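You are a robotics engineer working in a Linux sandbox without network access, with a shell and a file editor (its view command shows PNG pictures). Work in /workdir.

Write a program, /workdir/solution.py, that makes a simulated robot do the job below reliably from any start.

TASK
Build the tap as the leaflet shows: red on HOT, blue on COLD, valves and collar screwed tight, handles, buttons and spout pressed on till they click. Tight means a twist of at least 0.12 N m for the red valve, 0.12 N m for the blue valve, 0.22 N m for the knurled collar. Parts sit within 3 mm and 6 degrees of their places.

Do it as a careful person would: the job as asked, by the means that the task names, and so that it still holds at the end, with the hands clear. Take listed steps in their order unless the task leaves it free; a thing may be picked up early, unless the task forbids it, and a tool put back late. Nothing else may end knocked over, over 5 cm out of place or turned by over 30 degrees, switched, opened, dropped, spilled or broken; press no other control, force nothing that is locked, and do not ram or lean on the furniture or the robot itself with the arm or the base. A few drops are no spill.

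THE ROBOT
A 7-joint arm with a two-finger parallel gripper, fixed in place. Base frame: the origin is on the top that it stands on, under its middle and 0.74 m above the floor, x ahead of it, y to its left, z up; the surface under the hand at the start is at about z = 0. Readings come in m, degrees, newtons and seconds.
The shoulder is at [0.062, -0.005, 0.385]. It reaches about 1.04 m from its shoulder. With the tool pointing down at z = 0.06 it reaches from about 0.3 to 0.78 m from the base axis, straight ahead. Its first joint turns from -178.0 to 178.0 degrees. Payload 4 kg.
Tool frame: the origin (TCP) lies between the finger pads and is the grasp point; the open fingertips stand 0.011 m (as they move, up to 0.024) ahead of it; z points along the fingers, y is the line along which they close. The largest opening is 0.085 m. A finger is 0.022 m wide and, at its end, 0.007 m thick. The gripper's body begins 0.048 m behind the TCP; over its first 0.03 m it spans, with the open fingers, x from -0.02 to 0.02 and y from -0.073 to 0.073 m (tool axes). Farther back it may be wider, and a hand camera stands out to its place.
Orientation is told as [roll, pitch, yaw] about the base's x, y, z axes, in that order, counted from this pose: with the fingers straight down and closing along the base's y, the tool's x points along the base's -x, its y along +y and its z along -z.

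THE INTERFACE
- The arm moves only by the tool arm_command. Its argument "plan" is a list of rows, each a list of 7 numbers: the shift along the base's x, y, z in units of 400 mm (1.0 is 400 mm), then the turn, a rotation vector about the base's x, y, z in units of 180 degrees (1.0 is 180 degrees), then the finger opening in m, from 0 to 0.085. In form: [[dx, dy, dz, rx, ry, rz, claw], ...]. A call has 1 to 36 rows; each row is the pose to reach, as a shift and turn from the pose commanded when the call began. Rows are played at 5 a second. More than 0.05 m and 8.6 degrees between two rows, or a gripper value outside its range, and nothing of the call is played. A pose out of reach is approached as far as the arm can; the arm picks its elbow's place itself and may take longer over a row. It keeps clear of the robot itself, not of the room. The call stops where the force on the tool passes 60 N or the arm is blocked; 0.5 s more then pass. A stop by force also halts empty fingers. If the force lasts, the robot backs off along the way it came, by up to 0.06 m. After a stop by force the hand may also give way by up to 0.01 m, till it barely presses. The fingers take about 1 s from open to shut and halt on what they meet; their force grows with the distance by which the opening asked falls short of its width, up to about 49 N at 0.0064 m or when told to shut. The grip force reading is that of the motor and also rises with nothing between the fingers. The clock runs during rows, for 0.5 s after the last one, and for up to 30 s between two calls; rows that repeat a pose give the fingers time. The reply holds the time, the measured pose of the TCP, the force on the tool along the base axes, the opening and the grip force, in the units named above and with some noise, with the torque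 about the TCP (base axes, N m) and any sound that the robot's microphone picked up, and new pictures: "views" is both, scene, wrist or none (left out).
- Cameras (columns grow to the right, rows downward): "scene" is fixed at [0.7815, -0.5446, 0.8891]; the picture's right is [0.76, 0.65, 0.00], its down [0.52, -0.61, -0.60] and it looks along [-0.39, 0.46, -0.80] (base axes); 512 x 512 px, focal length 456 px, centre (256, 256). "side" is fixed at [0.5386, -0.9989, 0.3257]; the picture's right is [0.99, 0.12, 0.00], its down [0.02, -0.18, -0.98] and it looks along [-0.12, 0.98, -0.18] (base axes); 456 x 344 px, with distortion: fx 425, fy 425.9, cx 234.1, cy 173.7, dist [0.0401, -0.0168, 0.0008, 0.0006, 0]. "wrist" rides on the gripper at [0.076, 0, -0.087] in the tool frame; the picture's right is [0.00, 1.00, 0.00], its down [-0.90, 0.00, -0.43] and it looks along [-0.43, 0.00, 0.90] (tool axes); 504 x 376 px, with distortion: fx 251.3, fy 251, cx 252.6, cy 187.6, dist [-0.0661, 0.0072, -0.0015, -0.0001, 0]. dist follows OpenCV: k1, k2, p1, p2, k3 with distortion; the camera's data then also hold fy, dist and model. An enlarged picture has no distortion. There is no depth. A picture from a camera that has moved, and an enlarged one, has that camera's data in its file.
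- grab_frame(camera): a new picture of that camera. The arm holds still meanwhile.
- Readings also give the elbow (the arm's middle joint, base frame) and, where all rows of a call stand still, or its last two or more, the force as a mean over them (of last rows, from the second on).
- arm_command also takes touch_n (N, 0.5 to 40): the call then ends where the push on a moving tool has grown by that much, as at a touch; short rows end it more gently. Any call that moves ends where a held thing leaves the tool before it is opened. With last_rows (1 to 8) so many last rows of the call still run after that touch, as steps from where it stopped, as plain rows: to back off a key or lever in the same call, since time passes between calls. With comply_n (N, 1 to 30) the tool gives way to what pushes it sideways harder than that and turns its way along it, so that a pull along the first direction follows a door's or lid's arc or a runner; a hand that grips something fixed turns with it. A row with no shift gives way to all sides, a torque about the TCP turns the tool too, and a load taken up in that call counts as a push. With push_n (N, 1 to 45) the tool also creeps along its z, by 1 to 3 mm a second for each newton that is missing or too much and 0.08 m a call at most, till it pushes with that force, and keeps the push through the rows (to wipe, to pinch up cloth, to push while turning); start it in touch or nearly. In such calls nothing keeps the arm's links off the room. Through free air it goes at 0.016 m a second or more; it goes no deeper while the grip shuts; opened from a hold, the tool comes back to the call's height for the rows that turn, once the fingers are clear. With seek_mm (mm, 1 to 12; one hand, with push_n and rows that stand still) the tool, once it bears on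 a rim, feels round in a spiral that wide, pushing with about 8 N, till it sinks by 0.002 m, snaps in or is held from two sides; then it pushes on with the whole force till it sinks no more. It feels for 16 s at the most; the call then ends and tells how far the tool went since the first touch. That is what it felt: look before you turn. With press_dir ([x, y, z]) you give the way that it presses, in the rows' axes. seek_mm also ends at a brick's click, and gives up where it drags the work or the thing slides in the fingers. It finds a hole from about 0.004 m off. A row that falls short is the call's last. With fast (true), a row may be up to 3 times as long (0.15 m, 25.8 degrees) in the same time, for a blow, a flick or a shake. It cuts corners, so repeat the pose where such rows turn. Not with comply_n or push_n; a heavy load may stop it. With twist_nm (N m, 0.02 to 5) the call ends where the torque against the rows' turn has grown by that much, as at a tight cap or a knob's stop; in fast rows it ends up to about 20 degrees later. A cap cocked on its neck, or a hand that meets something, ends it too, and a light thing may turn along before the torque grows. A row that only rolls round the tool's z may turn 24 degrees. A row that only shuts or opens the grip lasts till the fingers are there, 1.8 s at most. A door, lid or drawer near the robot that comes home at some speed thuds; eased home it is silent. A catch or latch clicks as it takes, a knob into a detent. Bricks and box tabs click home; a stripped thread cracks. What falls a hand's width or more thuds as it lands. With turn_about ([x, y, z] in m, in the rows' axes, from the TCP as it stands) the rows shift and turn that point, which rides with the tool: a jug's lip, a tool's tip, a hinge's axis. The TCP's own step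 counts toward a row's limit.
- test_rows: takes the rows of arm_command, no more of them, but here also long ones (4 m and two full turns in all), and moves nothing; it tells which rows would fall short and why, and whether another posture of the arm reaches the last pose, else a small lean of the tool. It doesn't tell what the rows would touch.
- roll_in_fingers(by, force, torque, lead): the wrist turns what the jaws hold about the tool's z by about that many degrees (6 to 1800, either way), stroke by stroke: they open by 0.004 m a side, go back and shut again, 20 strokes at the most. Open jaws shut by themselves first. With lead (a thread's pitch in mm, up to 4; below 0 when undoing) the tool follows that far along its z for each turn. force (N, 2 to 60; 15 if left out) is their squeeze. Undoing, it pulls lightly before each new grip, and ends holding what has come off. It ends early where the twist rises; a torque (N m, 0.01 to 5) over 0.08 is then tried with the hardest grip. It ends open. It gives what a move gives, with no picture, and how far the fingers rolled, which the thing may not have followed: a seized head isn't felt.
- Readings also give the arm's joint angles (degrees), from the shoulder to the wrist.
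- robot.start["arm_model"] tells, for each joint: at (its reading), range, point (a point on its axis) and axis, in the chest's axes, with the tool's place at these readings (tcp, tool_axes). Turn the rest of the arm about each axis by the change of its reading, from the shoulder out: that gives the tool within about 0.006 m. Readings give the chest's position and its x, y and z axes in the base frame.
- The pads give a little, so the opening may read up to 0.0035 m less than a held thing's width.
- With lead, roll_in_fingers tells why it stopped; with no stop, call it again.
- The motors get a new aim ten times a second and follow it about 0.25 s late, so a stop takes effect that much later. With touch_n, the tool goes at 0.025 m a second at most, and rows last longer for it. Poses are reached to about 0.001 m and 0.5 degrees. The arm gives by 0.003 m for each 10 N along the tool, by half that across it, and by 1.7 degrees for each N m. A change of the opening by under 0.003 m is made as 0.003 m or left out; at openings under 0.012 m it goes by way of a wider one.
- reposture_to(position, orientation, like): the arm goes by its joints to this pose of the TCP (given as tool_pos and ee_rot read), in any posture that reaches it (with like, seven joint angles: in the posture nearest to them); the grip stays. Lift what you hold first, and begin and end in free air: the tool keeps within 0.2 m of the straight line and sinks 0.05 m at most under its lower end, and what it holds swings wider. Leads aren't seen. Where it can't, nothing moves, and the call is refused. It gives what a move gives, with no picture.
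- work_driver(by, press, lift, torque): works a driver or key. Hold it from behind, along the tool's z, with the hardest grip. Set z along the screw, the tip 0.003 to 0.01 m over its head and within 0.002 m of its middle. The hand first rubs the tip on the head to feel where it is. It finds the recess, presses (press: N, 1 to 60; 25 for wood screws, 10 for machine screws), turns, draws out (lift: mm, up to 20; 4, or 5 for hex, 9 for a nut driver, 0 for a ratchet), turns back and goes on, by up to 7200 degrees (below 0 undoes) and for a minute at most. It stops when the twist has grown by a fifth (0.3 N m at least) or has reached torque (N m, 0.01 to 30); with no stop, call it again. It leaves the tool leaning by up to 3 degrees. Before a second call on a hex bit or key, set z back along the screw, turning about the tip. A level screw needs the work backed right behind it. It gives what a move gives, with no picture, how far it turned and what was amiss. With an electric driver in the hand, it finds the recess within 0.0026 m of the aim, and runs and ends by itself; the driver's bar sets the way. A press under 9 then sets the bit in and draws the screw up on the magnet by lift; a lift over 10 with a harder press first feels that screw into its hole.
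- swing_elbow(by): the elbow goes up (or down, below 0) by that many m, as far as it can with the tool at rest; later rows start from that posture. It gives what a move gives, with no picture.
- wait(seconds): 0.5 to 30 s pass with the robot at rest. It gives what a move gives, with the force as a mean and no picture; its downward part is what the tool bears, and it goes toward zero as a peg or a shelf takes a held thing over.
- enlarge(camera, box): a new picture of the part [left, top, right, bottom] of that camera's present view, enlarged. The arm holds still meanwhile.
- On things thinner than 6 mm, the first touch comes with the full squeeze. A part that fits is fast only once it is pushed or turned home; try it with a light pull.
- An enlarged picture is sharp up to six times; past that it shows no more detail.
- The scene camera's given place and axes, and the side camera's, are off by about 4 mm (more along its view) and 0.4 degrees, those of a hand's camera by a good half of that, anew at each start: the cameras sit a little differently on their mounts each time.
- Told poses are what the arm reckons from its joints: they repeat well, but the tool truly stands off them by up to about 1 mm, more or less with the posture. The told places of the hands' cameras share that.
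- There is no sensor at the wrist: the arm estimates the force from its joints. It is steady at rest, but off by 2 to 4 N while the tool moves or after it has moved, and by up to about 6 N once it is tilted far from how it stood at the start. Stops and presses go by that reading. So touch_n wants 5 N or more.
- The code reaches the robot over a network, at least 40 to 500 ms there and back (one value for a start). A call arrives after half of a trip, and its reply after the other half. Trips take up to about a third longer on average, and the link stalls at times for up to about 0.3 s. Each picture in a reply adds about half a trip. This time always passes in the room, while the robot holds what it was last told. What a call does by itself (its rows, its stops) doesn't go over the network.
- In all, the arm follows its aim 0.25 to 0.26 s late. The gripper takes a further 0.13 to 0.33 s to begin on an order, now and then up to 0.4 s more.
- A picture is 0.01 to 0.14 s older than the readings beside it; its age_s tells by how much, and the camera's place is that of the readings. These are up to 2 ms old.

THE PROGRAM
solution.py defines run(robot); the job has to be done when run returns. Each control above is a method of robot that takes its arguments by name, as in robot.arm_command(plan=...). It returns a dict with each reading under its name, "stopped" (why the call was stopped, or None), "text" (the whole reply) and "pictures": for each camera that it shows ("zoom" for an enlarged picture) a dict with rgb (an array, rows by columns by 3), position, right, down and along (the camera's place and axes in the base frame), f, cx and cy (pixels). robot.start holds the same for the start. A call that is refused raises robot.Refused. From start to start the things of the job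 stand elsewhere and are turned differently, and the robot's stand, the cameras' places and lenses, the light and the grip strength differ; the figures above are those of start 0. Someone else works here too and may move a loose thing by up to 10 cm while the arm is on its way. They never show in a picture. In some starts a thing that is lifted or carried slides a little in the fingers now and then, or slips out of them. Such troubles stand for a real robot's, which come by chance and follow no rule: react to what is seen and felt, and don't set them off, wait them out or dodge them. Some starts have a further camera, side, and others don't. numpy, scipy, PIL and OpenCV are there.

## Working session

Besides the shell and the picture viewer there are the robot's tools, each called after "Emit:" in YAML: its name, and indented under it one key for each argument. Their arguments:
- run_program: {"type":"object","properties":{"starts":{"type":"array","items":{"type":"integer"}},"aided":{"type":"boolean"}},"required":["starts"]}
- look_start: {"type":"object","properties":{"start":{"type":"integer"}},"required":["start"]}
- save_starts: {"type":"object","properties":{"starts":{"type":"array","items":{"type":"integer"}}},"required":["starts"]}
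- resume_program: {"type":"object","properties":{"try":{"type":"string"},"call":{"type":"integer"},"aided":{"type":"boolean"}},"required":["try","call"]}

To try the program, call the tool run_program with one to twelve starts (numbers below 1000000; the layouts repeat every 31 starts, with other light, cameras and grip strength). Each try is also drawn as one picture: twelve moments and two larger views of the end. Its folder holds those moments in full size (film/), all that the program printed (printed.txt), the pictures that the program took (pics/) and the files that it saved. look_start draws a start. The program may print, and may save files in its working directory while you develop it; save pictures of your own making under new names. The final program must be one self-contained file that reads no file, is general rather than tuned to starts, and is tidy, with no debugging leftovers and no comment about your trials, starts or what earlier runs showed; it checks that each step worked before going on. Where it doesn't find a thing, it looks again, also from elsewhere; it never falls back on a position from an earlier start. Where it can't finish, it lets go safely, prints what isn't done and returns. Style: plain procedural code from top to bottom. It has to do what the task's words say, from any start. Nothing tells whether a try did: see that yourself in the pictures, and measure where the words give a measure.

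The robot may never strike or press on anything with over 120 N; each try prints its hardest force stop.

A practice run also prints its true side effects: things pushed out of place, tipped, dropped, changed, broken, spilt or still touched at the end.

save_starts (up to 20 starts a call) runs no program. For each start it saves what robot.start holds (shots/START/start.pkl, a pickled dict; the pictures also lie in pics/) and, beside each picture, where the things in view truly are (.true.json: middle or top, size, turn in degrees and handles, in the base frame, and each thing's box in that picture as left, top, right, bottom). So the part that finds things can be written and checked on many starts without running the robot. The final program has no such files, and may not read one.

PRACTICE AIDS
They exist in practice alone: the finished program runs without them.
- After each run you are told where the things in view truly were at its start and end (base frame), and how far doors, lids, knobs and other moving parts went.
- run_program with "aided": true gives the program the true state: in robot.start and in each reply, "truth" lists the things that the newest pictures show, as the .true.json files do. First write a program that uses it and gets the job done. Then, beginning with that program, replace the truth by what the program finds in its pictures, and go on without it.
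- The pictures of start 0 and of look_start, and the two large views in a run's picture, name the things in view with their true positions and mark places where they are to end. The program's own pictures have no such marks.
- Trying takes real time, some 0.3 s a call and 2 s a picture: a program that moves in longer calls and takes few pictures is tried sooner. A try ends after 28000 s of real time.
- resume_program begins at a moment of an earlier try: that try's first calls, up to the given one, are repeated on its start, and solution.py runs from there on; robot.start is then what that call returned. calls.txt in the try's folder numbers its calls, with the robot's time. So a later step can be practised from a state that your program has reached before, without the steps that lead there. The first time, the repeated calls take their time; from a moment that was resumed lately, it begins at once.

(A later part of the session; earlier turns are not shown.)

```bash
cd /workdir && cat src/b_see.py; cat dev/hooks.py; ls dev runs | head -150
```

```text
# ---------------------------------------------------------------- pictures

def camera_pose(picture):
    pose = shift(picture['position'])
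    axes = np.array([picture['right'], picture['down'], picture['along']], float).T
    pose[:3, :3] = Rotation.from_matrix(axes).as_matrix()
    return pose


def pixels(view, points):
    local = carry(inverse(view.pose), points)
    return view.f * local[..., :2] / np.maximum(local[..., 2:], 1e-3) + view.centre


def rays(view, uv):
    return np.c_[(uv - view.centre) / view.f, np.ones(len(uv))]


def on_level(view, uv, height):
    way = rays(view, uv) @ view.pose[:3, :3].T
    return view.pose[:3, 3] + way * (height - view.pose[2, 3]) / np.minimum(way[:, 2:], -1e-3)


def in_picture(view, uv, border=0):
    return ((uv >= border) & (uv < np.array(view.rgb.shape[1::-1]) - border)).all(-1)


def gradient_tensor(rgb):
    smooth = cv2.GaussianBlur(rgb.astype(np.float32), (0, 0), 0.9)
    gx, gy = cv2.Sobel(smooth, -1, 1, 0) / 8, cv2.Sobel(smooth, -1, 0, 1) / 8
    return np.dstack([(gx * gx - gy * gy).sum(2), 2 * (gx * gy).sum(2)])


def cast(view, mesh, uv):
    """Depth and paint of the mesh's nearest face at each pixel."""
    local = placed(mesh, inverse(view.pose))
    reach = (local['normals'] * local['faces'][:, 0]).sum(1)
    corners = view.f * local['faces'][..., :2] / np.maximum(local['faces'][..., 2:], 1e-3) + view.centre
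    keep = (reach < 0) & (corners.max(1) >= uv.min(0)).all(1) & (corners.min(1) <= uv.max(0)).all(1)
    corners, span = corners[keep], np.roll(corners[keep], -1, axis=1) - corners[keep]
    lines = np.stack([span[..., 1], -span[..., 0],
                      span[..., 0] * corners[..., 1] - span[..., 1] * corners[..., 0]], 0).transpose(2, 0, 1)
    inside = (np.c_[uv, np.ones(len(uv))] @ lines >= -1e-6).all(0)
    slope = rays(view, uv) @ local['normals'][keep].T
    depth = np.c_[np.where(inside, reach[keep] / np.minimum(slope, -1e-9), np.inf), np.full(len(uv), 1e3)]
    return depth.min(1), np.append(local['paint'][keep], BACKGROUND)[depth.argmin(1)]


def contour(view, mesh, spacing, cover=None):
    """Points on the edges of a mesh that the camera can see, and their normals in the picture."""
    edges = mesh['edges']
    facing = np.einsum('eij,ej->ei', mesh['sides'], view.pose[:3, 3] - edges.mean(1)) > 0
    edges = edges[np.where(mesh['sharp'], facing.any(1), facing[:, 0] != facing[:, 1])]
    ends = pixels(view, edges)
    run = np.append(0, np.cumsum(np.minimum(norm(ends[:, 1] - ends[:, 0]), 1000)))
    along = np.interp(np.arange(spacing / 2, run[-1], spacing), run, np.arange(len(run)))
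    index = along.astype(int)
    points = edges[index, 0] + (edges[index, 1] - edges[index, 0]) * (along - index)[:, None]
    normals = unit(ends[index, 1] - ends[index, 0])[:, ::-1] * [1, -1]
    uv = pixels(view, points)
    seen = in_picture(view, uv, 3)
    if seen.any():
        depth = cast(view, joined(mesh, cover) if cover else mesh, uv[seen])[0]
        seen[seen] = carry(inverse(view.pose), points[seen])[:, 2] < depth + 0.4 * MM
    return points[seen], normals[seen]


def edge_offsets(view, uv, normals, width):
    """For each contour point, how far along its normal the picture has an edge, and how surely."""
    steps = np.arange(-int(2.5 * width) - 2, int(2.5 * width) + 3)
    at = (uv[:, None] + normals[:, None] * steps[:, None] - 0.5).astype(np.float32)
    tensor = cv2.remap(view.tensor, at, None, cv2.INTER_LINEAR)
    nx, ny = normals[:, :1], normals[:, 1:]
    aligned = tensor[..., 0] * (nx * nx - ny * ny) + tensor[..., 1] * 2 * nx * ny
    strength = np.sqrt(np.maximum(aligned, 0))
    before, here, after = strength[:, :-2], strength[:, 1:-1], strength[:, 2:]
    peak = (here > before) & (here >= after) & (aligned > 0.7 * norm(tensor))[:, 1:-1]
    offsets = steps[1:-1] + np.clip(0.5 * (before - after) / np.minimum(before + after - 2 * here, -1e-6), -1, 1)
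    weights = peak * ramp(here, view.grain, 3 * view.grain) * np.exp(-0.5 * (offsets / width) ** 2)
    return (weights * offsets).sum(1) / (weights.sum(1) + 1e-9), weights.max(1)


def fit(views, mesh, pose, play, start=2 * MM, axes=np.eye(4), others=(), sway=(0, 0, 0, 0, 0, 0)):
    """Move a mesh till its edges lie on those in the pictures.

    play is how far it may be off: three shifts and three turns, along the given axes. sway is the same
    for the camera on its mount. Returns the pose and the share of the contour that was found.
    """
    scale = np.array([*play, *sway]) * np.tile(np.repeat([1, math.pi / 180], 3), 2)
    middle = middle_of(mesh)
    covers = [joined(view.arm, *others) for view in views]
    moved = np.zeros(12)
    for blur in np.geomspace(start, 0.15 * MM, 6):
        outlines = [contour(view, placed(mesh, pose), 4, cover) for view, cover in zip(views, covers)]
        outlines = [(view, carry(inverse(pose), points), normals)
                    for view, (points, normals) in zip(views, outlines) if len(points) > 10]
        if not outlines:
            return pose, 0.0
        for _ in range(4):
            pivot = carry(pose, middle)
            matrix, target, found = np.eye(12), -moved, []
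            for view, points, normals in outlines:
                points = carry(pose, points)
                uv, local = pixels(view, points), carry(inverse(view.pose), points)
                width = max(blur * view.f / local[:, 2].mean(), 1.0)
                offsets, weights = edge_offsets(view, uv, normals, width)
                seen = np.c_[normals * view.f, -((uv - view.centre) * normals).sum(1)] / local[:, 2:]
                push = seen @ view.pose[:3, :3].T
                rows = np.c_[push @ axes[:3, :3], np.cross(points - pivot, push) @ axes[:3, :3],
                             -seen, -np.cross(local, seen)] * scale / width
                matrix = matrix + 0.1 * (rows.T * weights) @ rows
                target = target + 0.1 * (rows.T * weights) @ offsets / width
                found.append(weights)
            step = np.linalg.solve(matrix, target)
            moved = moved + step
            slide, spin, camera_slide, camera_spin = (step * scale).reshape(4, 3)
            pose = shift(axes[:3, :3] @ slide) @ turn_about(pivot, axes[:3, :3] @ spin, 180 / math.pi) @ pose
            for view in views:
                view.pose = view.pose @ shift(camera_slide) @ turn(camera_spin, 180 / math.pi)
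    return pose, float(np.concatenate(found).mean())


def new_view(picture, pose, grey, arm):
    tensor = gradient_tensor(picture['rgb'])
    grain = max(1.5, 2.5 * math.sqrt(np.percentile(norm(tensor), 30)))
    return SimpleNamespace(rgb=picture['rgb'], pose=pose, f=picture['f'], tensor=tensor, grain=grain, grey=grey,
                           centre=np.array([picture['cx'], picture['cy']], float), arm=arm, layers={},
                           clear=np.ones(tensor.shape[:2], np.float32))


def common_colour(rgb):
    return np.median(np.log(rgb[rgb.max(2) > 70] + 12.0), axis=0)


def hide(view, mesh, border, spared=()):
    """Mark what a mesh covers in the picture, and so many pixels round it, as telling nothing."""
    local = placed(mesh, inverse(view.pose))
    front = ((local['normals'] * local['faces'][:, 0]).sum(1) < 0) & (local['faces'][..., 2] > 0.01).all(1)
    covered = np.zeros(view.clear.shape, np.uint8)
    for corners in np.round(8 * pixels(view, mesh['faces'][front & ~np.isin(mesh['paint'], spared)]) - 4):
        cv2.fillConvexPoly(covered, corners.astype(np.int32), 1, shift=3)
    view.clear[cv2.dilate(covered, None, iterations=border) > 0] = 0


def evidence(rgb, grey, pixel_size):
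    """Layers from -1 to 1: for each paint how far a pixel speaks for it, then the direction of edges."""
    r, g, b = np.moveaxis(np.log(rgb.astype(np.float32) + 12) - grey, 2, 0)
    lit = ramp(np.maximum(r, b), -1.6, -1.2)
    red, blue = lit * ramp(r - 1.25 * g + 0.25 * b, 0.2, 0.4), lit * ramp(b - r, 0.25, 0.55)
    warm = lit * ramp(r - b, 0.08, 0.24) * ramp(r - g, -0.03, 0.03) * (1 - red)
    gold = warm * ramp(g - b, 0.25, 0.5)
    surround = np.log(cv2.medianBlur(rgb[..., 1], min(int(0.04 / pixel_size), 60) * 2 + 1) + 12.0) - grey[1]
    white = ramp(g - surround, 0.04, 0.22) * (1 - ramp(r - b, 0.12, 0.24))
    tensor = gradient_tensor(rgb)
    strength = np.sqrt(norm(tensor))
    edges = tensor * (ramp(strength, 2, 10) / (strength ** 2 + 1e-6))[..., None]
    printed = ramp(cv2.blur(ramp(strength, 3, 8), (7, 7)), 0.2, 0.6) * (1 - gold)
    paints = [warm + gold, 2 * red, 2 * blue, 2 * white, 2 * warm - gold, 2 * printed,
              np.maximum(2 - warm - gold - 2 * red - 2 * blue, 0), 1 + 0 * g]
    return np.dstack([np.dstack(paints) - 1, edges]).astype(np.float32)


def layers_at(view, point, step):
    """The picture's evidence at about one pixel for each step at that point, and its scale."""
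    pixel_size = norm(point - view.pose[:3, 3]) / view.f
    scale = min(1.0, 2 ** (round(2 * math.log2(pixel_size / step)) / 2))
    if scale not in view.layers:
        small = cv2.resize(view.rgb, None, fx=scale, fy=scale, interpolation=cv2.INTER_AREA)
        view.layers[scale] = evidence(small, view.grey, pixel_size / scale)
    clear = cv2.resize(view.clear, None, fx=scale, fy=scale, interpolation=cv2.INTER_AREA)
    return np.pad(view.layers[scale] * clear[..., None], ((1, 1), (1, 1), (0, 0))), scale


def paint_samples(view, mesh, count, cover=None):
    """Points spread over what the camera sees of a mesh and just round it, with their paints."""
    corners = pixels(view, mesh['faces'].reshape(-1, 3))
    low, high = corners.min(0), corners.max(0)
    spacing = math.sqrt((high - low).prod() / count)
    grid = np.stack(np.meshgrid(*[np.arange(a - 1.5 * spacing, b + 2 * spacing, spacing)
                                  for a, b in zip(low, high)]), axis=-1)
    uv = grid.reshape(-1, 2)
    shaded = (mesh['paint'] == WHITE) & (mesh['normals'][:, 2] < 0.6)
    depth, paints = cast(view, dict(mesh, paint=np.where(shaded, PLAIN, mesh['paint'])), uv)
    on = paints != BACKGROUND
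    keep = cv2.dilate(on.reshape(grid.shape[:2]).astype(np.uint8), None, iterations=2).ravel() > 0
    depth[~on] = depth[on].max(initial=0.01)
    if cover:
        keep &= cast(view, cover, uv)[0] > depth
    keep &= paints != PLAIN
    return carry(view.pose, rays(view, uv) * depth[:, None])[keep], paints[keep]


def grid(step, reach, rise=0):
    """Shifts in steps, so far each way over the table and so far up and down."""
    flat, upright = [np.arange(-int(far / step), int(far / step) + 1) * step for far in (reach, rise)]
    return np.stack(np.meshgrid(flat, flat, upright), axis=-1).reshape(-1, 3)


def agreement(view, layers, scale, mesh, slides):
    """For each shift of a mesh, how well its paints and edges agree with a picture's evidence."""
    rim, normals = contour(view, mesh, 2 / scale)
    if len(rim) < 8:
        return np.zeros(len(slides))
    spots, paints = paint_samples(view, mesh, 130)
    lens = np.array([[view.f * scale, 0, view.centre[0] * scale + 1], [0, view.f * scale, view.centre[1] * scale + 1],
                     [0, 0, 1]]) @ view.pose[:3, :3].T
    points = np.concatenate([spots, rim]) - view.pose[:3, 3]
    u, v, w = (lens @ points.T).astype(np.float32)[..., None] + (lens @ slides.T).astype(np.float32)[:, None]
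    cells = (np.clip(v / w, 0, len(layers) - 1).astype(int) * layers.shape[1]
             + np.clip(u / w, 0, layers.shape[1] - 1).astype(int)) * layers.shape[2]
    weights = 1 / np.bincount(paints)[paints] / len(set(paints))
    colour = weights @ layers.take(cells[:len(spots)] + paints[:, None])
    nx, ny = normals.T
    edges = (nx * nx - ny * ny) @ layers.take(cells[len(spots):] + 8) + 2 * nx * ny @ layers.take(cells[len(spots):] + 9)
    return 0.3 * colour + 0.7 * edges / len(rim)


def best_first(matches):
    return sorted(matches, key=lambda match: -match[0])


def search(views, mesh, poses, step, slides):
    """Give each pose the shift that suits the pictures best. Returns their scores and poses, the best first."""
    sheets = [(view, *layers_at(view, carry(poses[0], middle_of(mesh)), step)) for view in views]
    matches = []
    for pose in poses:
        scores = np.mean([agreement(*sheet, placed(mesh, pose), slides) for sheet in sheets], axis=0)
        matches.append((scores.max(), shift(slides[scores.argmax()]) @ pose))
    return best_first(matches)


def best_match(views, thing, poses, step, reach):
    return search(views, thing.rough, poses, step, grid(step, reach))[0]


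def blobs(view, paint, height, step, spacing, within):
    """Places at that height, the strongest first, where the picture shows a paint."""
    layers, scale = layers_at(view, on_level(view, np.array([view.rgb.shape[1::-1]]) / 2, height)[0], step)
    strength = cv2.GaussianBlur(np.maximum(layers[..., paint], 0), (0, 0), 1.5)
    rows, columns = np.nonzero(strength > 0.1)
    points = on_level(view, (np.c_[columns, rows] - 0.5) / scale, height)[np.argsort(-strength[rows, columns])]
    points, places = points[within(points)], []
    while len(points):
        places.append(points[0])
        points = points[norm(points - points[0]) > spacing]
    return places


def colour_match(view, mesh, others=()):
    """From 0 to 1, how well the least fitting of a mesh's paints shows in the picture."""
    layers, scale = layers_at(view, middle_of(mesh), MM)
    spots, paints = paint_samples(view, mesh, 500, joined(view.arm, *others))
    uv = pixels(view, spots)
    seen = in_picture(view, uv, 1) & (paints != BACKGROUND)
    columns, rows = (uv[seen] * scale + 1).astype(int).T
    values, paints = layers[rows, columns, paints[seen]], paints[seen]
    return min([(1 + values[paints == p].mean()) / 2 for p in set(paints) if (paints == p).sum() > 5], default=0)


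def letter_turn(view, button, paint):
    """By how many degrees a button must be turned about its axis for x to be its letter's right, and how surely."""
    x, y = np.meshgrid(*[np.arange(-5.5, 5.55, 0.1)] * 2)
    if paint == RED:
        ink = (abs(x) < 3.3) & (abs(y) < 4) & ((abs(x) > 1.6) | (abs(y) < 0.7))
    else:
        ink = (abs(np.hypot(x, y) - 2.9) < 0.75) & ((x < 0) | (abs(y) > 1.2))
    letter = cv2.GaussianBlur(ink.astype(np.float32), (0, 0), 2)[8:-8, 8:-8]
    face, green = np.dstack([x, y, 16 + 0 * x]) * MM, view.rgb[..., 1].astype(np.float32)
    scores = []
    for degrees in range(-180, 180):
        uv = pixels(view, carry(button @ turn(Z, degrees), face)) - 0.5
        patch = cv2.remap(green, uv.astype(np.float32), None, cv2.INTER_LINEAR)
        scores.append(cv2.matchTemplate(patch, letter, cv2.TM_CCOEFF_NORMED).max())
    return int(np.argmax(scores)) - 180, max(scores)


def ink_share(view, labels):
    """How much of the labels' places shows their colours."""
    layers, scale = layers_at(view, middle_of(labels), 0.5 * MM)
    spots, paints = paint_samples(view, labels, 6000)
    uv = pixels(view, spots)
    seen = in_picture(view, uv, 1) & (paints != BACKGROUND)
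    columns, rows = (uv[seen] * scale + 1).astype(int).T
    return np.maximum(layers[rows, columns, paints[seen]], 0).sum() / max(seen.sum(), 1)


# ======== development hooks
import time as _time, pickle as _pickle, os as _os
from PIL import Image as _Image
np.set_printoptions(precision=4, suppress=True, linewidth=200)
_D = SimpleNamespace(t0=_time.time(), c0=_time.process_time(), sim=0.0, n=0, calls=0, save=True)
def log(*a):
    with open('log.txt', 'a') as f:
        _print('[%4d c%-3d r%-4d cpu%-3d]' % (_D.sim, _D.calls, _time.time() - _D.t0, _time.process_time() - _D.c0), *a, file=f)
_print = print
def print(*a):
    log('PRINT', *a); _print(*a, flush=True)
def _p(pose):
    if now.tap.pose is not None: pose = inverse(now.tap.pose) @ pose
    return '(%.1f %.1f %.1f | yaw %.1f tilt %.1f)' % (*(pose[:3, 3] / MM), heading(pose[:, 0]), angle_between(pose[:3, 2], Z))
def _overlay(view, mesh, others, tag):
    im = np.ascontiguousarray(view.rgb).copy()
    pts, n = contour(view, mesh, 4, joined(view.arm, *others))
    if len(pts):
        uv = pixels(view, pts); o, w = edge_offsets(view, uv, n, 1.0)
        for (u, v), ww in zip(uv, w):
            cv2.circle(im, (int((u - .5) * 16), int((v - .5) * 16)), 8, (0, 255, 0) if ww > 0.4 else (255, 0, 255), -1, cv2.LINE_AA, 4)
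    cv2.putText(im, tag, (4, 14), 0, 0.45, (0, 0, 0), 3); cv2.putText(im, tag, (4, 14), 0, 0.45, (255, 255, 0), 1)
    _D.n += 1
    _Image.fromarray(im).save('fit_%03d.jpg' % _D.n, quality=88)
def _wrap(name, after=None, before=None):
    f = globals().get(name)
    if f is None: return
    def g(*a, **k):
        if before: before(*a, **k)
        r = f(*a, **k)
        if after: after(r, *a, **k)
        return r
    globals()[name] = g
def _cmd(_, control, aim=None, **k):
    r = _D.reply; _D.sim = r['time']; _D.calls += 1
    extra = {a: b for a, b in k.items() if a not in ('plan', 'position', 'orientation', 'like')}
    notes = [l for l in r['text'].split('\n') if l.split(':')[0] not in ('time', 'tool_pos', 'ee_rot', 'force', 'ft_torque', 'gripper_width', 'finger_force', 'joint angles', 'elbow', 'chest position', 'chest axes', 'mean force') and not l.startswith('joints allow')]
    log('   .', control[:5], len(k.get('plan', [])), _p(now.tool @ turn(X, 180)), 'w%.1f' % (now.width / MM), 'F', now.force, 'J', np.round(now.joints).astype(int), extra or '', '>> ' + ' | '.join(notes) if notes else '')
_wrap('command', _cmd)
_wrap('take_readings', None, lambda r: setattr(_D, 'reply', r))
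def _look(r, *a, **k):
    _D.calls += 1; r.number = _D.calls
    if r.camera == 'wrist':
        m = inverse(now.cameras['wrist'].mount @ now.cameras['wrist'].fix) @ inverse(now.tool) @ r.pose
        log('      look', np.round(m[:3, 3] / MM, 1), np.round(turn_between(np.eye(4), m), 2))
_wrap('look', _look)
def _fit(r, views, mesh, pose, play, start=0, axes=None, others=(), sway=None):
    if _D.save:
        for v in views: _overlay(v, placed(mesh, r[0]), others, 'c%d e%.2f' % (v.number, r[1]))
    d = inverse(pose) @ r[0]
    log('      fit #%d c%d edges %.2f moved' % (_D.n, views[0].number, r[1]), np.round((carry(r[0], middle_of(mesh)) - carry(pose, middle_of(mesh))) / MM, 1), np.round(turn_between(pose, r[0]), 1))
_wrap('fit', _fit)
_wrap('likeness', lambda r, views, thing, *a, **k: log('    like', views[0].camera, thing.name, '%.2f' % r[0], _p(r[1])))
_wrap('ink_share', lambda r, *a: log('    ink %.3f' % r))
_wrap('letter_turn', lambda r, *a: log('    letter', r))
_wrap('correct_camera', lambda r, views, *a: log('  camera', views[0].camera, now.cameras[views[0].camera].fix[:3, 3] / MM, turn_between(np.eye(4), now.cameras[views[0].camera].fix), 'tap', now.tap.pose[:3, 3], heading(now.tap.pose[:, 0]), now.tap.pose[:3, 2]))
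_wrap('find_in', lambda r, camera, wanted, *a: log('  find_in', camera, 'missing:', [t.name for t in wanted if t.pose is None]))
def _known(*a):
    for t in now.things:
        log('  KNOWN', t.name, None if t.pose is None else (centre_of(t), round(heading(t.pose[:, 0]), 1), _p(t.pose)))
_wrap('get_to_know_the_table', _known)
def _dump(tag):
    _pickle.dump({k: v for k, v in vars(now).items() if k != 'robot'}, open('state_%s_c%d.pkl' % (tag, _D.calls), 'wb'))

_wrap('install', lambda r, part: log('=== end', part.name, part.done), lambda part: (_dump('%02d' % [p.name for p in now.parts].index(part.name)), log('=== install', part.name)))
def _grip(r, part):
    if not r: return log('  plan', part.name, 'NO GRIP')
    t = part.pose @ inverse(r.hold)
    log('  plan', part.name, 'tool', _p(t @ turn(X, 180)), 'camup %.2f' % t[2, 0], 'width', r.width, 'open', r.opening, 'J', np.round(r.joints), 'detour' if part.detour else '')
_wrap('plan_pick', _grip)
_wrap('measure_hold', lambda r, *a: log('  hold', np.round(now.hold[:3, 3] / MM, 1), np.round(now.hold[:3, 2], 3)), lambda *a: log('  hold before', np.round(now.hold[:3, 3] / MM, 1), np.round(now.hold[:3, 2], 3)))
_wrap('inspect', lambda r, part: log('  INSPECT', part.name, _p(part.pose)))
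_wrap('let_go', None, lambda part, *a: log('  LETGO', part.name, _p(now.tool @ now.hold)))
_wrap('fasten', lambda r, part: log('  FASTEN', part.name, r, _p(part.pose)))
def _resume(robot, path):
    now.robot = _Proxy(robot)
    fresh = {t.name: t for t in (*new_fixtures(), *new_parts())}
    vars(now).update(_pickle.load(open(path, 'rb'))); now.repeats = 0; now.dice = np.random.default_rng(0)
    for t in now.things:
        for k, v in vars(fresh[t.name]).items():
            if k not in ('pose', 'done', 'last_seen', 'detour'): setattr(t, k, v)
    take_readings(robot.start) if 'tool_pos' in robot.start else None
    now.aim, now.aim_weight = now.tool, 0
class _Proxy:
    def __init__(s, robot): s.r = robot
    def __getattr__(s, n):
        if n == 'reposture_to':
            def h(**k):
                try: return s.r.reposture_to(**k)
                except s.r.Refused as e:
                    log('   REFUSED', np.round(k['like']), e); raise
            return h
        if n != 'enlarge': return getattr(s.r, n)
        def g(**k):
            r = s.r.enlarge(**k); _D.sim = r.get('time', _D.sim)
            part = getattr(_D, 'part', None)
            if part is not None and now.tap.pose is not None:
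                for t in r.get('truth', []):
                    if part.kind in t['name'] and (part.paint not in (RED, BLUE) or part.name.split()[0] in t['name']) and not (part.kind == 'valve' and 'shroud' in t['name']) and not (part.kind == 'spout' and 'liner' in t['name']):
                        line = 'TRUE %s %s yaw %d tilt %s' % (t['name'], np.round(carry(inverse(now.tap.pose), t['centre']) / MM, 1), round(t['yaw'] - heading(now.tap.pose[:, 0])), t['tilt'])
                        if line != getattr(_D, 'true', ''): log('      ' + line)
                        _D.true = line
            return r
        return g
def _begin(r, robot): now.robot = _Proxy(robot)
_wrap('begin', _begin)
_wrap('install', None, lambda part: setattr(_D, 'part', part))
_wrap('run', lambda r, robot: (_dump('end'), print('real', int(_time.time() - _D.t0))))
def _pin0(part, point):
    _dump('pin'); log('  PIN', part.name, np.round(carry(inverse(now.tap.pose), point) / MM))
def _pin1(r, part, point):
    log('  PINNED', part.name, None if part.pose is None else (np.round(carry(inverse(now.tap.pose), centre_of(part)) / MM, 1), _p(part.pose)), getattr(_D, 'true', ''))
_wrap('pin_down', _pin1, _pin0)
_wrap('find_again', None, lambda part: (_dump('lost'), log('  FIND AGAIN', part.name)))
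_wrap('best_route', lambda r, *a: log('    route', r and len(r[1]), a[-1]))
_wrap('best_match', lambda r, views, thing, poses, step, reach: log('      match', thing.name, '%.2f' % r[0], _p(r[1])) if thing.last_seen is not None and abs(reach - 4 * thing.step) < 1e-9 and step < thing.step else None)
dev:
L.py
L2.py
b1.py
ba0.py
ba1.py
base.py
c1.py
c2.py
c3.py
c4.py
cal0.npy
e1.py
e10.py
e11.py
e12.py
e2.py
e3.py
e4.py
e5.py
e6.py
e7.py
e8.py
e9.py
ed.py
edg.py
ex.py
f1.py
f2.py
f3.py
f4.py
f5.py
f6.py
hooks.py
k1.py
lay.py
lay2.py
mc.py
mcall.sh
mcsum.sh
mk.sh
mock.py
mon.py
p1.py
p10.py
p2.py
p3.py
p4.py
p5.py
p6.py
p7.py
p8.py
p9.py
pins.py
places.npy
pr.py
prof.py
q1.py
q2.py
r_all.py
r_know.py
r_t.py
real.py
rep.py
res.py
seg.sh
shp.py
sim.py
stress.py
sum.sh
t1.py
tr.py
ut.py
why.py
zz.py

runs:
002_start0
003_start0
004_start0
005_start0
006_start2
007_start2
008_start2
009_start2
010_start2
011_start2
012_start2
013_start2
014_start0
015_start0
015_start1
015_start2
015_start3
016_start2
017_start2
018_start2
019_start2
020_start2
021_start2
022_start2
023_start2
024_start2
025_start0
025_start1
026_start2
027_start0
027_start3
027_start4
027_start5
028_start4
029_start4
029_start6
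029_start7
029_start8
030_start8
031_start8
032_start10
032_start11
032_start4
032_start9
033_start10
033_start11
033_start12
033_start13
034_start13
035_start13
036_start13
037_start10
037_start14
037_start15
038_start31
038_start32
038_start33
038_start34
038_start35
038_start36
038_start37
038_start38
038_start39
038_start40
038_start41
038_start42
039_start34
040_start34
040_start43
040_start44
040_start45
040_start46
040_start62
```

```bash
cd /workdir && cat src/*.py > solution.py && python -m py_compile solution.py && wc -l solution.py && cat dev/sim.py && cat dev/mock.py
```

```text
1817 solution.py
"""sim.py seed0 seed1 [drop] : run the real control flow on random layouts, with perfect sight and no physics"""
exec(open('/workdir/dev/L2.py').read())
import builtins, traceback, collections
BASES=[(-401,-312,-45),(-397,-316,0),(-350,290,45),(-449,289,45),(-398,-209,0),(397,-312,-135),(550,242,135),(-400,291,45),(496,-313,-135),(601,187,135),(-502,241,45),(-603,-207,0),(-453,243,45),(-503,193,45),(-401,-312,-45),(597,194,135)]
PLACES=np.load('/workdir/dev/places.npy'); W=SimpleNamespace(); HARD=int(os.environ.get('HARD',0))
def rest_of(part,pose):
    t=angle_between(pose[:3,2],Z)
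    if part.kind=='spout' and t<20 and pose[2,3]>0: return pose
    want={'button':(0,50,90,180),'liner':(0,82,180),'handle':(0,0,27,153,180),'valve':(90,),'spout':(90,)}.get(part.kind,(0,90,180))
    new=min(want,key=lambda w:abs(w-t)); ax=unit(np.cross(Z,pose[:3,2])+1e-9*X)
    if part.kind=='handle': new=0 if t<90 else 180
    att=turn(ax,new-t)@shift(-pose[:3,3])@pose
    if part.kind=='valve':
        k=min(range(0,60,2),key=lambda a:resting(part.solid,att@turn(Z,a),0)[2,3]); att=att@turn(Z,k)
    c=centre_of(part,pose); onb=(abs(carry(inverse(now.tap.pose),c)[:2])<(.14,.05)).all()
    return shift(c*(1,1,0)+Z*0.0205*onb)@resting(part.solid,att,0)
def free_pose(part,rng,rests,gap,box=((-.36,-.32),(.47,.22)),near=None):
    oth=obstacles(part); tree=KDTree(oth[:,:2]); tall=oth[oth[:,2]>.1][::10,:2]
    for _ in range(9000):
        p=carry(now.tap.pose,(*(PLACES[rng.integers(len(PLACES))]+rng.normal(0,.03,2)),0))*(1,1,0)
        if near is not None: p=near*(1,1,0)+np.append(rng.uniform(-.1,.1,2),0)
        if not .25<norm(p)<1.0 or not .17<p[0]<.95: continue
        if near is None and norm(p)>.87 and carry(inverse(now.tap.pose),p)[0]<-.2: continue
        if HARD and near is None and not (norm(p)<.36 or norm(p)>.88 or norm(tall-p[:2]).min()<.08): continue
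        if near is None and rng.random()>np.interp(norm(p),(.26,.35,.8,1),(.7,1,1,.4)): continue
        pose=shift(p)@turn(Z,rng.uniform(0,360))@rests[rng.integers(len(rests))]
        if tree.query(carry(pose,part.points)[:,:2])[0].min()>gap: return pose
def layout(seed):
    rng=np.random.default_rng(seed)
    load_state('032_start9','00')
    for t in now.things: t.pose=None; t.done=False; t.last_seen=None
    bx,by,yaw=BASES[rng.integers(len(BASES))]; b=np.array([bx,by,0])*MM+np.append(rng.uniform(-.02,.02,2),0)
    now.tap.pose=turn(Z,yaw)@shift(-b); T=now.tap.pose
    now.rack.pose=T@shift(-.17,-.125,0); now.holder.pose=T@shift(-.253,.052,0); now.parts[-1].pose=T@shift(-.253,.052,.0036)@turn(X,3)
    now.leaflet.pose=T@shift(rng.uniform(-.07,.07),rng.uniform(.25,.33),0)@turn(Z,rng.uniform(-15,15))
    for p in now.parts[:-1]: p.pose=free_pose(p,rng,p.rests,0.013)
    now.joints=np.array([0,20,0,95,0,65,0.]); now.tool=now.aim=tool_pose(now.joints); now.width=now.opening=0.085
    now.repeats=0; now.dice=np.random.default_rng(0); now.held=None; now.force=np.zeros(3); now.stop=None; now.clicked=False
    W.true={p.name:p.pose for p in now.parts}; W.rng=rng; W.grip=None; W.hits=[]; W.notes=[]; W.dropped=set()
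    return rng
TRUE_LOW,TRUE_HIGH=np.array([(-175,175),(-126,126),(-1,1),(2,145),(-175,175),(-117,117),(-175,175)]).T
def true_postures(tool):
    global JOINT_LOW,JOINT_HIGH
    a,b=JOINT_LOW,JOINT_HIGH; JOINT_LOW,JOINT_HIGH=TRUE_LOW,TRUE_HIGH
    try: return postures(tool)
    finally: JOINT_LOW,JOINT_HIGH=a,b
def watch(tool,joints):
    pts=np.concatenate([STAND]+[carry(t.pose if t.name not in W.true else W.true[t.name],t.points) for t in now.things if t is not W.part and t is not now.held])
    held,now.held=now.held,None; boxes=present_boxes(joints); now.held=held
    if clearance(tool,boxes,pts,MM)==0 and not W.pressing: W.hits.append('/'.join(f.name for f in traceback.extract_stack()[-7:-2]))
def command(control,aim=None,**k):
    now.stop=None; W.calls+=1
    if control=='reposture_to':
        for j in np.linspace(now.joints,np.array(k['like']),8): watch(tool_pose(j),j)
        now.joints=np.array(k['like']); now.tool=now.aim=aim
        if now.held and W.drop and now.held.name not in W.dropped and W.rng.random()<W.drop:
            p=now.held; W.dropped.add(p.name); pose=free_pose(p,W.rng,p.rests[:len(p.rests)*(p.kind!='spout')]+p.tumbles,0.002,near=aim[:3,3])
            if pose is not None:
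                W.true[p.name]=rest_of(p,pose) if p.kind=='valve' else pose; now.width=0; now.stop='left the tool'; W.notes.append('drop:%s'%p.kind)
    elif control=='roll_in_fingers': now.stop='twist'; W.true[W.part.name]=shift(0,0,0)@now.tap.pose@shift(W.part.x,0,W.part.home)@turn(Z,heading((inverse(now.tap.pose)@W.part.pose)[:,0]))
    elif 'push_n' in k:
        now.clicked=True
        if not now.held: W.true[W.part.name]=now.tap.pose@shift(W.part.x,0,W.part.home)@turn(Z,heading((inverse(now.tap.pose)@W.part.pose)[:,0]))
    else:
        if miss(aim)>1e-6:
            if k.get('touch_n') in (6,10) and now.held and (now.held.kind!='button' or k['touch_n']==6): aim=lifted(aim,3*MM)
            if k.get('touch_n')==6 and not now.held: aim=lifted(aim,8.5*MM)
            a=now.tool; sl,sp=aim[:3,3]-a[:3,3],turn_between(a,aim)
            for s in np.linspace(0,1,2+int(norm(sl)/0.02))[1:]:
                t=shift(s*sl)@turn_about(a[:3,3],sp,s)@a; ps=true_postures(t)
                if not ps: now.stop='out of reach'; W.notes.append('reach:'+'/'.join(f.name for f in traceback.extract_stack()[-4:-2])); now.aim=now.tool; return
                now.joints=min(ps,key=lambda p:joint_span(p,now.joints)); now.tool=now.aim=t; watch(t,now.joints)
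            if k.get('touch_n')==20: W.true[W.part.name]=shift(sl)@W.true[W.part.name]; W.notes.append('drag:'+W.part.kind)
        elif not now.held:
            fn=traceback.extract_stack()[-4].name
            now.width=W.grip.width if now.opening==0 and fn=='pick_up' else now.opening
            watch(now.tool,now.joints)
def wrap(name,after=None,before=None):
    f=globals()[name]
    def g(*a,**k):
        if before: before(*a,**k)
        r=f(*a,**k)
        if after: after(r,*a,**k)
        return r
    globals()[name]=g
wrap('plan_pick',lambda r,part:setattr(W,'grip',r))
wrap('winding_route',lambda r,*a:W.notes.append('rrt:%s'%(r and len(r))))
def _let(part,*a):
    pose=now.tool@now.hold
    if on_column(part,carry(pose,.03*Z)):
        W.true[part.name]=now.tap.pose@shift(part.x,0,part.home if part.kind=='spout' else part.landing)@turn(Z,heading((inverse(now.tap.pose)@pose)[:,0]))
    else: W.true[part.name]=rest_of(part,pose); W.notes.append('detour:'+part.kind)
wrap('let_go',None,_let)
wrap('fasten',lambda *a:setattr(W,'pressing',False),lambda *a:setattr(W,'pressing',True))
def look(name,point=None,window=0): return SimpleNamespace(pose=now.tool@now.cameras['wrist'].mount,camera=name)
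def examine(view,thing,poses,reach): return 0.9,W.true[thing.name]
def with_letter(view,part,pose): return pose
def measure_hold(part,more=()): check_hold(part); return True
def column_in(view,part): return now.tap.pose
def inspect(part): part.pose=W.true[part.name]; return True
def without_known(view,spared=()): return view
def search(views,mesh,poses,step,slides): return [(1,W.true[W.part.name])]
def refined(views,part,pose): return (0.9 if norm(centre_of(part,pose)-part.last_seen)<0.05 else 0),pose
def close_looks(view,thing,rests): yield view,None
def best_match(view,thing,poses,step,reach): return 0.9,W.true.get(thing.name,thing.pose)
def correct_camera(*a): return 1
def print(*a,**k): W.notes.append(' '.join(map(str,a)))
def one(seed,drop=0):
    layout(seed); W.drop=drop; W.calls=0; W.pressing=False; W.part=None; t=time.time(); ok=True
    try: measure_tap()
    except Mishap as e: W.notes.append('measure_tap: %s'%e); ok=False
    for part in now.parts:
        W.part=part; st=pickle.dumps((dict(vars(now)),dict(vars(W)))); t1=time.time()
        install(part)
        if time.time()-t1>40: W.notes.append('slow:%s:%d'%(part.kind,time.time()-t1))
        if not part.done:
            ok=False; open('/tmp/fails/%d_%d.pkl'%(seed,now.parts.index(part)),'wb').write(st); W.notes.append('FAILED %d_%d %s r=%.2f'%(seed,now.parts.index(part),part.name,norm(centre_of(part,W.true[part.name])[:2])))
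            now.held=None; part.done=True; part.pose=W.true[part.name]=now.tap.pose@shift(part.x,0,part.home)
            now.joints=np.array([0,20,0,95,0,65,0.]); now.tool=now.aim=tool_pose(now.joints); now.width=now.opening=0.085
    builtins.print(seed,'ok  ' if ok else 'FAIL','%ds %dc'%(time.time()-t,W.calls),dict(collections.Counter(W.notes)),'HITS %s'%dict(collections.Counter(W.hits)) if W.hits else '',flush=True)
def reload(tag):
    a,b=pickle.load(open('/tmp/fails/%s.pkl'%tag,'rb')); vars(now).update(a); vars(W).update(b); W.notes=[]; W.hits=[]
    fresh={t.name:t for t in (*new_fixtures(),*new_parts())}
    for t in now.things:
        for k,v in vars(fresh[t.name]).items():
            if k not in ('pose','done','last_seen'): setattr(t,k,v)
    W.part=thing(W.part.name); return W.part
os.makedirs('/tmp/fails',exist_ok=True)
if sys.argv[0].endswith('sim.py'):
    if sys.argv[1]=='again':
        for tag in sys.argv[2:]:
            part=reload(tag); t=time.time(); install(part); builtins.print(tag,part.name,'ok' if part.done else 'FAIL','%ds'%(time.time()-t),dict(collections.Counter(W.notes)),'HITS %s'%dict(collections.Counter(W.hits)) if W.hits else '',flush=True)
    else:
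        for seed in range(int(sys.argv[1]),int(sys.argv[2])): one(seed,float(sys.argv[3]) if len(sys.argv)>3 else 0)

exec(open('/workdir/dev/L2.py').read())
TR=[]
def command(control, aim=None, **k):
    if control=='reposture_to':
        for j in np.linspace(now.joints,np.array(k['like']),6): TR.append(tool_pose(j)[:3,3])
        now.joints=np.array(k['like'])
    else:
        ps=postures(aim)
        if ps: now.joints=min(ps,key=lambda p:joint_span(p,now.joints))
        TR.append(aim[:3,3])
    now.tool=now.aim=aim; now.stop=None
def carry_part(part, verbose=True):
    """returns True when on the tap"""
    t=time.time()
    g=plan_pick(part)
    if not g:
        d=plan_drag(part)
        if not d: raise Mishap('no drag')
        now.width=now.opening=0; travel(lifted(d[0],LIFT),d[1])
        print('%-20s plan %4.1fs DRAG'%(part.name,time.time()-t),'%.0f/%.1f'%(angle_between(d[0][:3,2],-Z),d[0][2,0]),np.round(inverse(now.tap.pose)[:3,:3]@d[2]/MM)); part.pose=shift(d[2])@part.pose; return False
    T=part.pose@inverse(g.hold); tp=time.time()-t
    now.width=now.opening=g.opening
    travel(lifted(T,LIFT),g.joints)
    now.held,now.hold,now.width,now.held_width=part,g.hold,g.width,g.width
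    tg=(part.detour,LIFT) if part.detour else seats(part)
    c,put=choose_put(part,g.hold,g.width,*tg,g.joints,obstacles(part)); T2=put.target@inverse(g.hold)
    TR.clear(); t=time.time()
    try: travel(lifted(T2,put.rise),put.joints)
    finally: now.held=None
    tr=np.array(TR)
    if verbose: print('%-20s plan %4.1fs route %.1fs'%(part.name,tp,time.time()-t),'DETOUR %s'%P(put.target) if part.detour else '', 'pick %.0f/%.1f w%.0f'%(angle_between(T[:3,2],-Z),T[2,0],g.width/MM),'put %.0f/%.1f cost %.1f'%(angle_between(T2[:3,2],-Z),T2[2,0],c),'top %.0f end %.0f len %.0f'%(tr[:,2].max()/MM,tr[-1,2]/MM,norm(np.diff(tr,axis=0)).sum()/MM),flush=True)
    part.pose=put.target
    return not part.detour
if __name__=='__main__' and 'mock' in sys.argv[0]:
  for r in sys.argv[1:]:
    load_state(r); print('==',r)
    for part in now.parts:
        try:
            for _ in range(3):
                if carry_part(part): break
        except Mishap as e: print(part.name,e)
        part.pose=seats(part)[0][0]@shift(0,0,part.home-part.landing); part.done=True
```

Emit:
run_program:
  starts: [65,66]

```text
start 65: the program ran to its end; ended at 1065 s after 450 calls; force stops 0; side effects: none; picture: runs/041_start65/film.png
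truly, at the start (base frame, m): valve shroud middle [0.65, 0.144, 0.01], turned -94.0 degrees; valve shroud middle [0.93, 0.115, 0.01], turned -148.0 degrees; white spout liner middle [0.523, 0.276, 0.016], turned 42.0 degrees; red valve middle [0.613, -0.178, 0.012], turned 103.0 degrees; red cross handle middle [0.593, 0.334, 0.011], turned 58.0 degrees; red index button middle [0.682, 0.334, 0.008], turned 125.0 degrees; blue valve middle [0.377, 0.078, 0.012], turned -35.0 degrees; blue cross handle middle [0.464, 0.223, 0.011], turned 8.0 degrees; blue index button middle [0.728, 0.253, 0.008], turned -79.0 degrees; knurled collar middle [0.638, 0.396, 0.012], turned -142.0 degrees; swan neck spout middle [0.349, -0.066, 0.081], turned 45.0 degrees
truly, at the end (base frame, m): valve shroud middle [0.588, 0.177, 0.08], turned -87.0 degrees; valve shroud middle [0.46, 0.05, 0.08], turned -85.0 degrees; white spout liner middle [0.524, 0.113, 0.076], turned 20.0 degrees; red valve middle [0.46, 0.05, 0.078], turned -141.0 degrees; red cross handle middle [0.46, 0.05, 0.104], turned 45.0 degrees; red index button middle [0.46, 0.05, 0.118], turned 45.0 degrees; blue valve middle [0.587, 0.177, 0.078], turned 0.0 degrees; blue cross handle middle [0.587, 0.177, 0.104], turned -45.0 degrees; blue index button middle [0.587, 0.177, 0.118], turned 46.0 degrees; knurled collar middle [0.523, 0.113, 0.083], turned -177.0 degrees; swan neck spout middle [0.558, 0.078, 0.131], turned 45.0 degrees; leaflet middle [0.29, 0.314, 0.133], turned 44.0 degrees
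shroud on HOT: stopped in row 3: the held thing left the tool; the commanded pose is now the measured one
shroud on HOT: it slipped out of the fingers
spout: stopped in row 3: the held thing left the tool; the commanded pose is now the measured one
spout: it slipped out of the fingers
The tap is built.

start 66: the program ran to its end; ended at 979 s after 385 calls; force stops 0; side effects: none; picture: runs/041_start66/film.png
truly, at the start (base frame, m): valve shroud middle [0.816, 0.265, 0.01], turned 31.0 degrees; valve shroud middle [0.653, 0.102, 0.01], turned -90.0 degrees; white spout liner middle [0.652, 0.184, 0.016], turned 130.0 degrees; red valve middle [0.427, 0.281, 0.012], turned -57.0 degrees; red cross handle middle [0.419, -0.047, 0.011], turned 30.0 degrees; red index button middle [0.335, 0.053, 0.008], turned 81.0 degrees; blue valve middle [0.296, 0.317, 0.012], turned 145.0 degrees; blue cross handle middle [0.672, -0.022, 0.011], turned 94.0 degrees; blue index button middle [0.73, 0.159, 0.008], turned -39.0 degrees; knurled collar middle [0.727, 0.382, 0.012], turned 113.0 degrees; swan neck spout middle [0.15, 0.207, 0.081], turned 0.0 degrees
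truly, at the end (base frame, m): valve shroud middle [0.311, 0.21, 0.08], turned 157.0 degrees; valve shroud middle [0.49, 0.209, 0.08], turned -103.0 degrees; white spout liner middle [0.4, 0.21, 0.075], turned 107.0 degrees; red valve middle [0.31, 0.21, 0.078], turned -179.0 degrees; red cross handle middle [0.31, 0.21, 0.104], turned 90.0 degrees; red index button middle [0.31, 0.21, 0.118], turned 179.0 degrees; blue valve middle [0.49, 0.21, 0.078], turned 166.0 degrees; blue cross handle middle [0.49, 0.21, 0.104], turned 90.0 degrees; blue index button middle [0.49, 0.21, 0.118], turned 2.0 degrees; knurled collar middle [0.4, 0.21, 0.083], turned 62.0 degrees; swan neck spout middle [0.4, 0.16, 0.131], turned 0.0 degrees; leaflet middle [0.336, 0.513, 0.133], turned 15.0 degrees
The tap is built.
```

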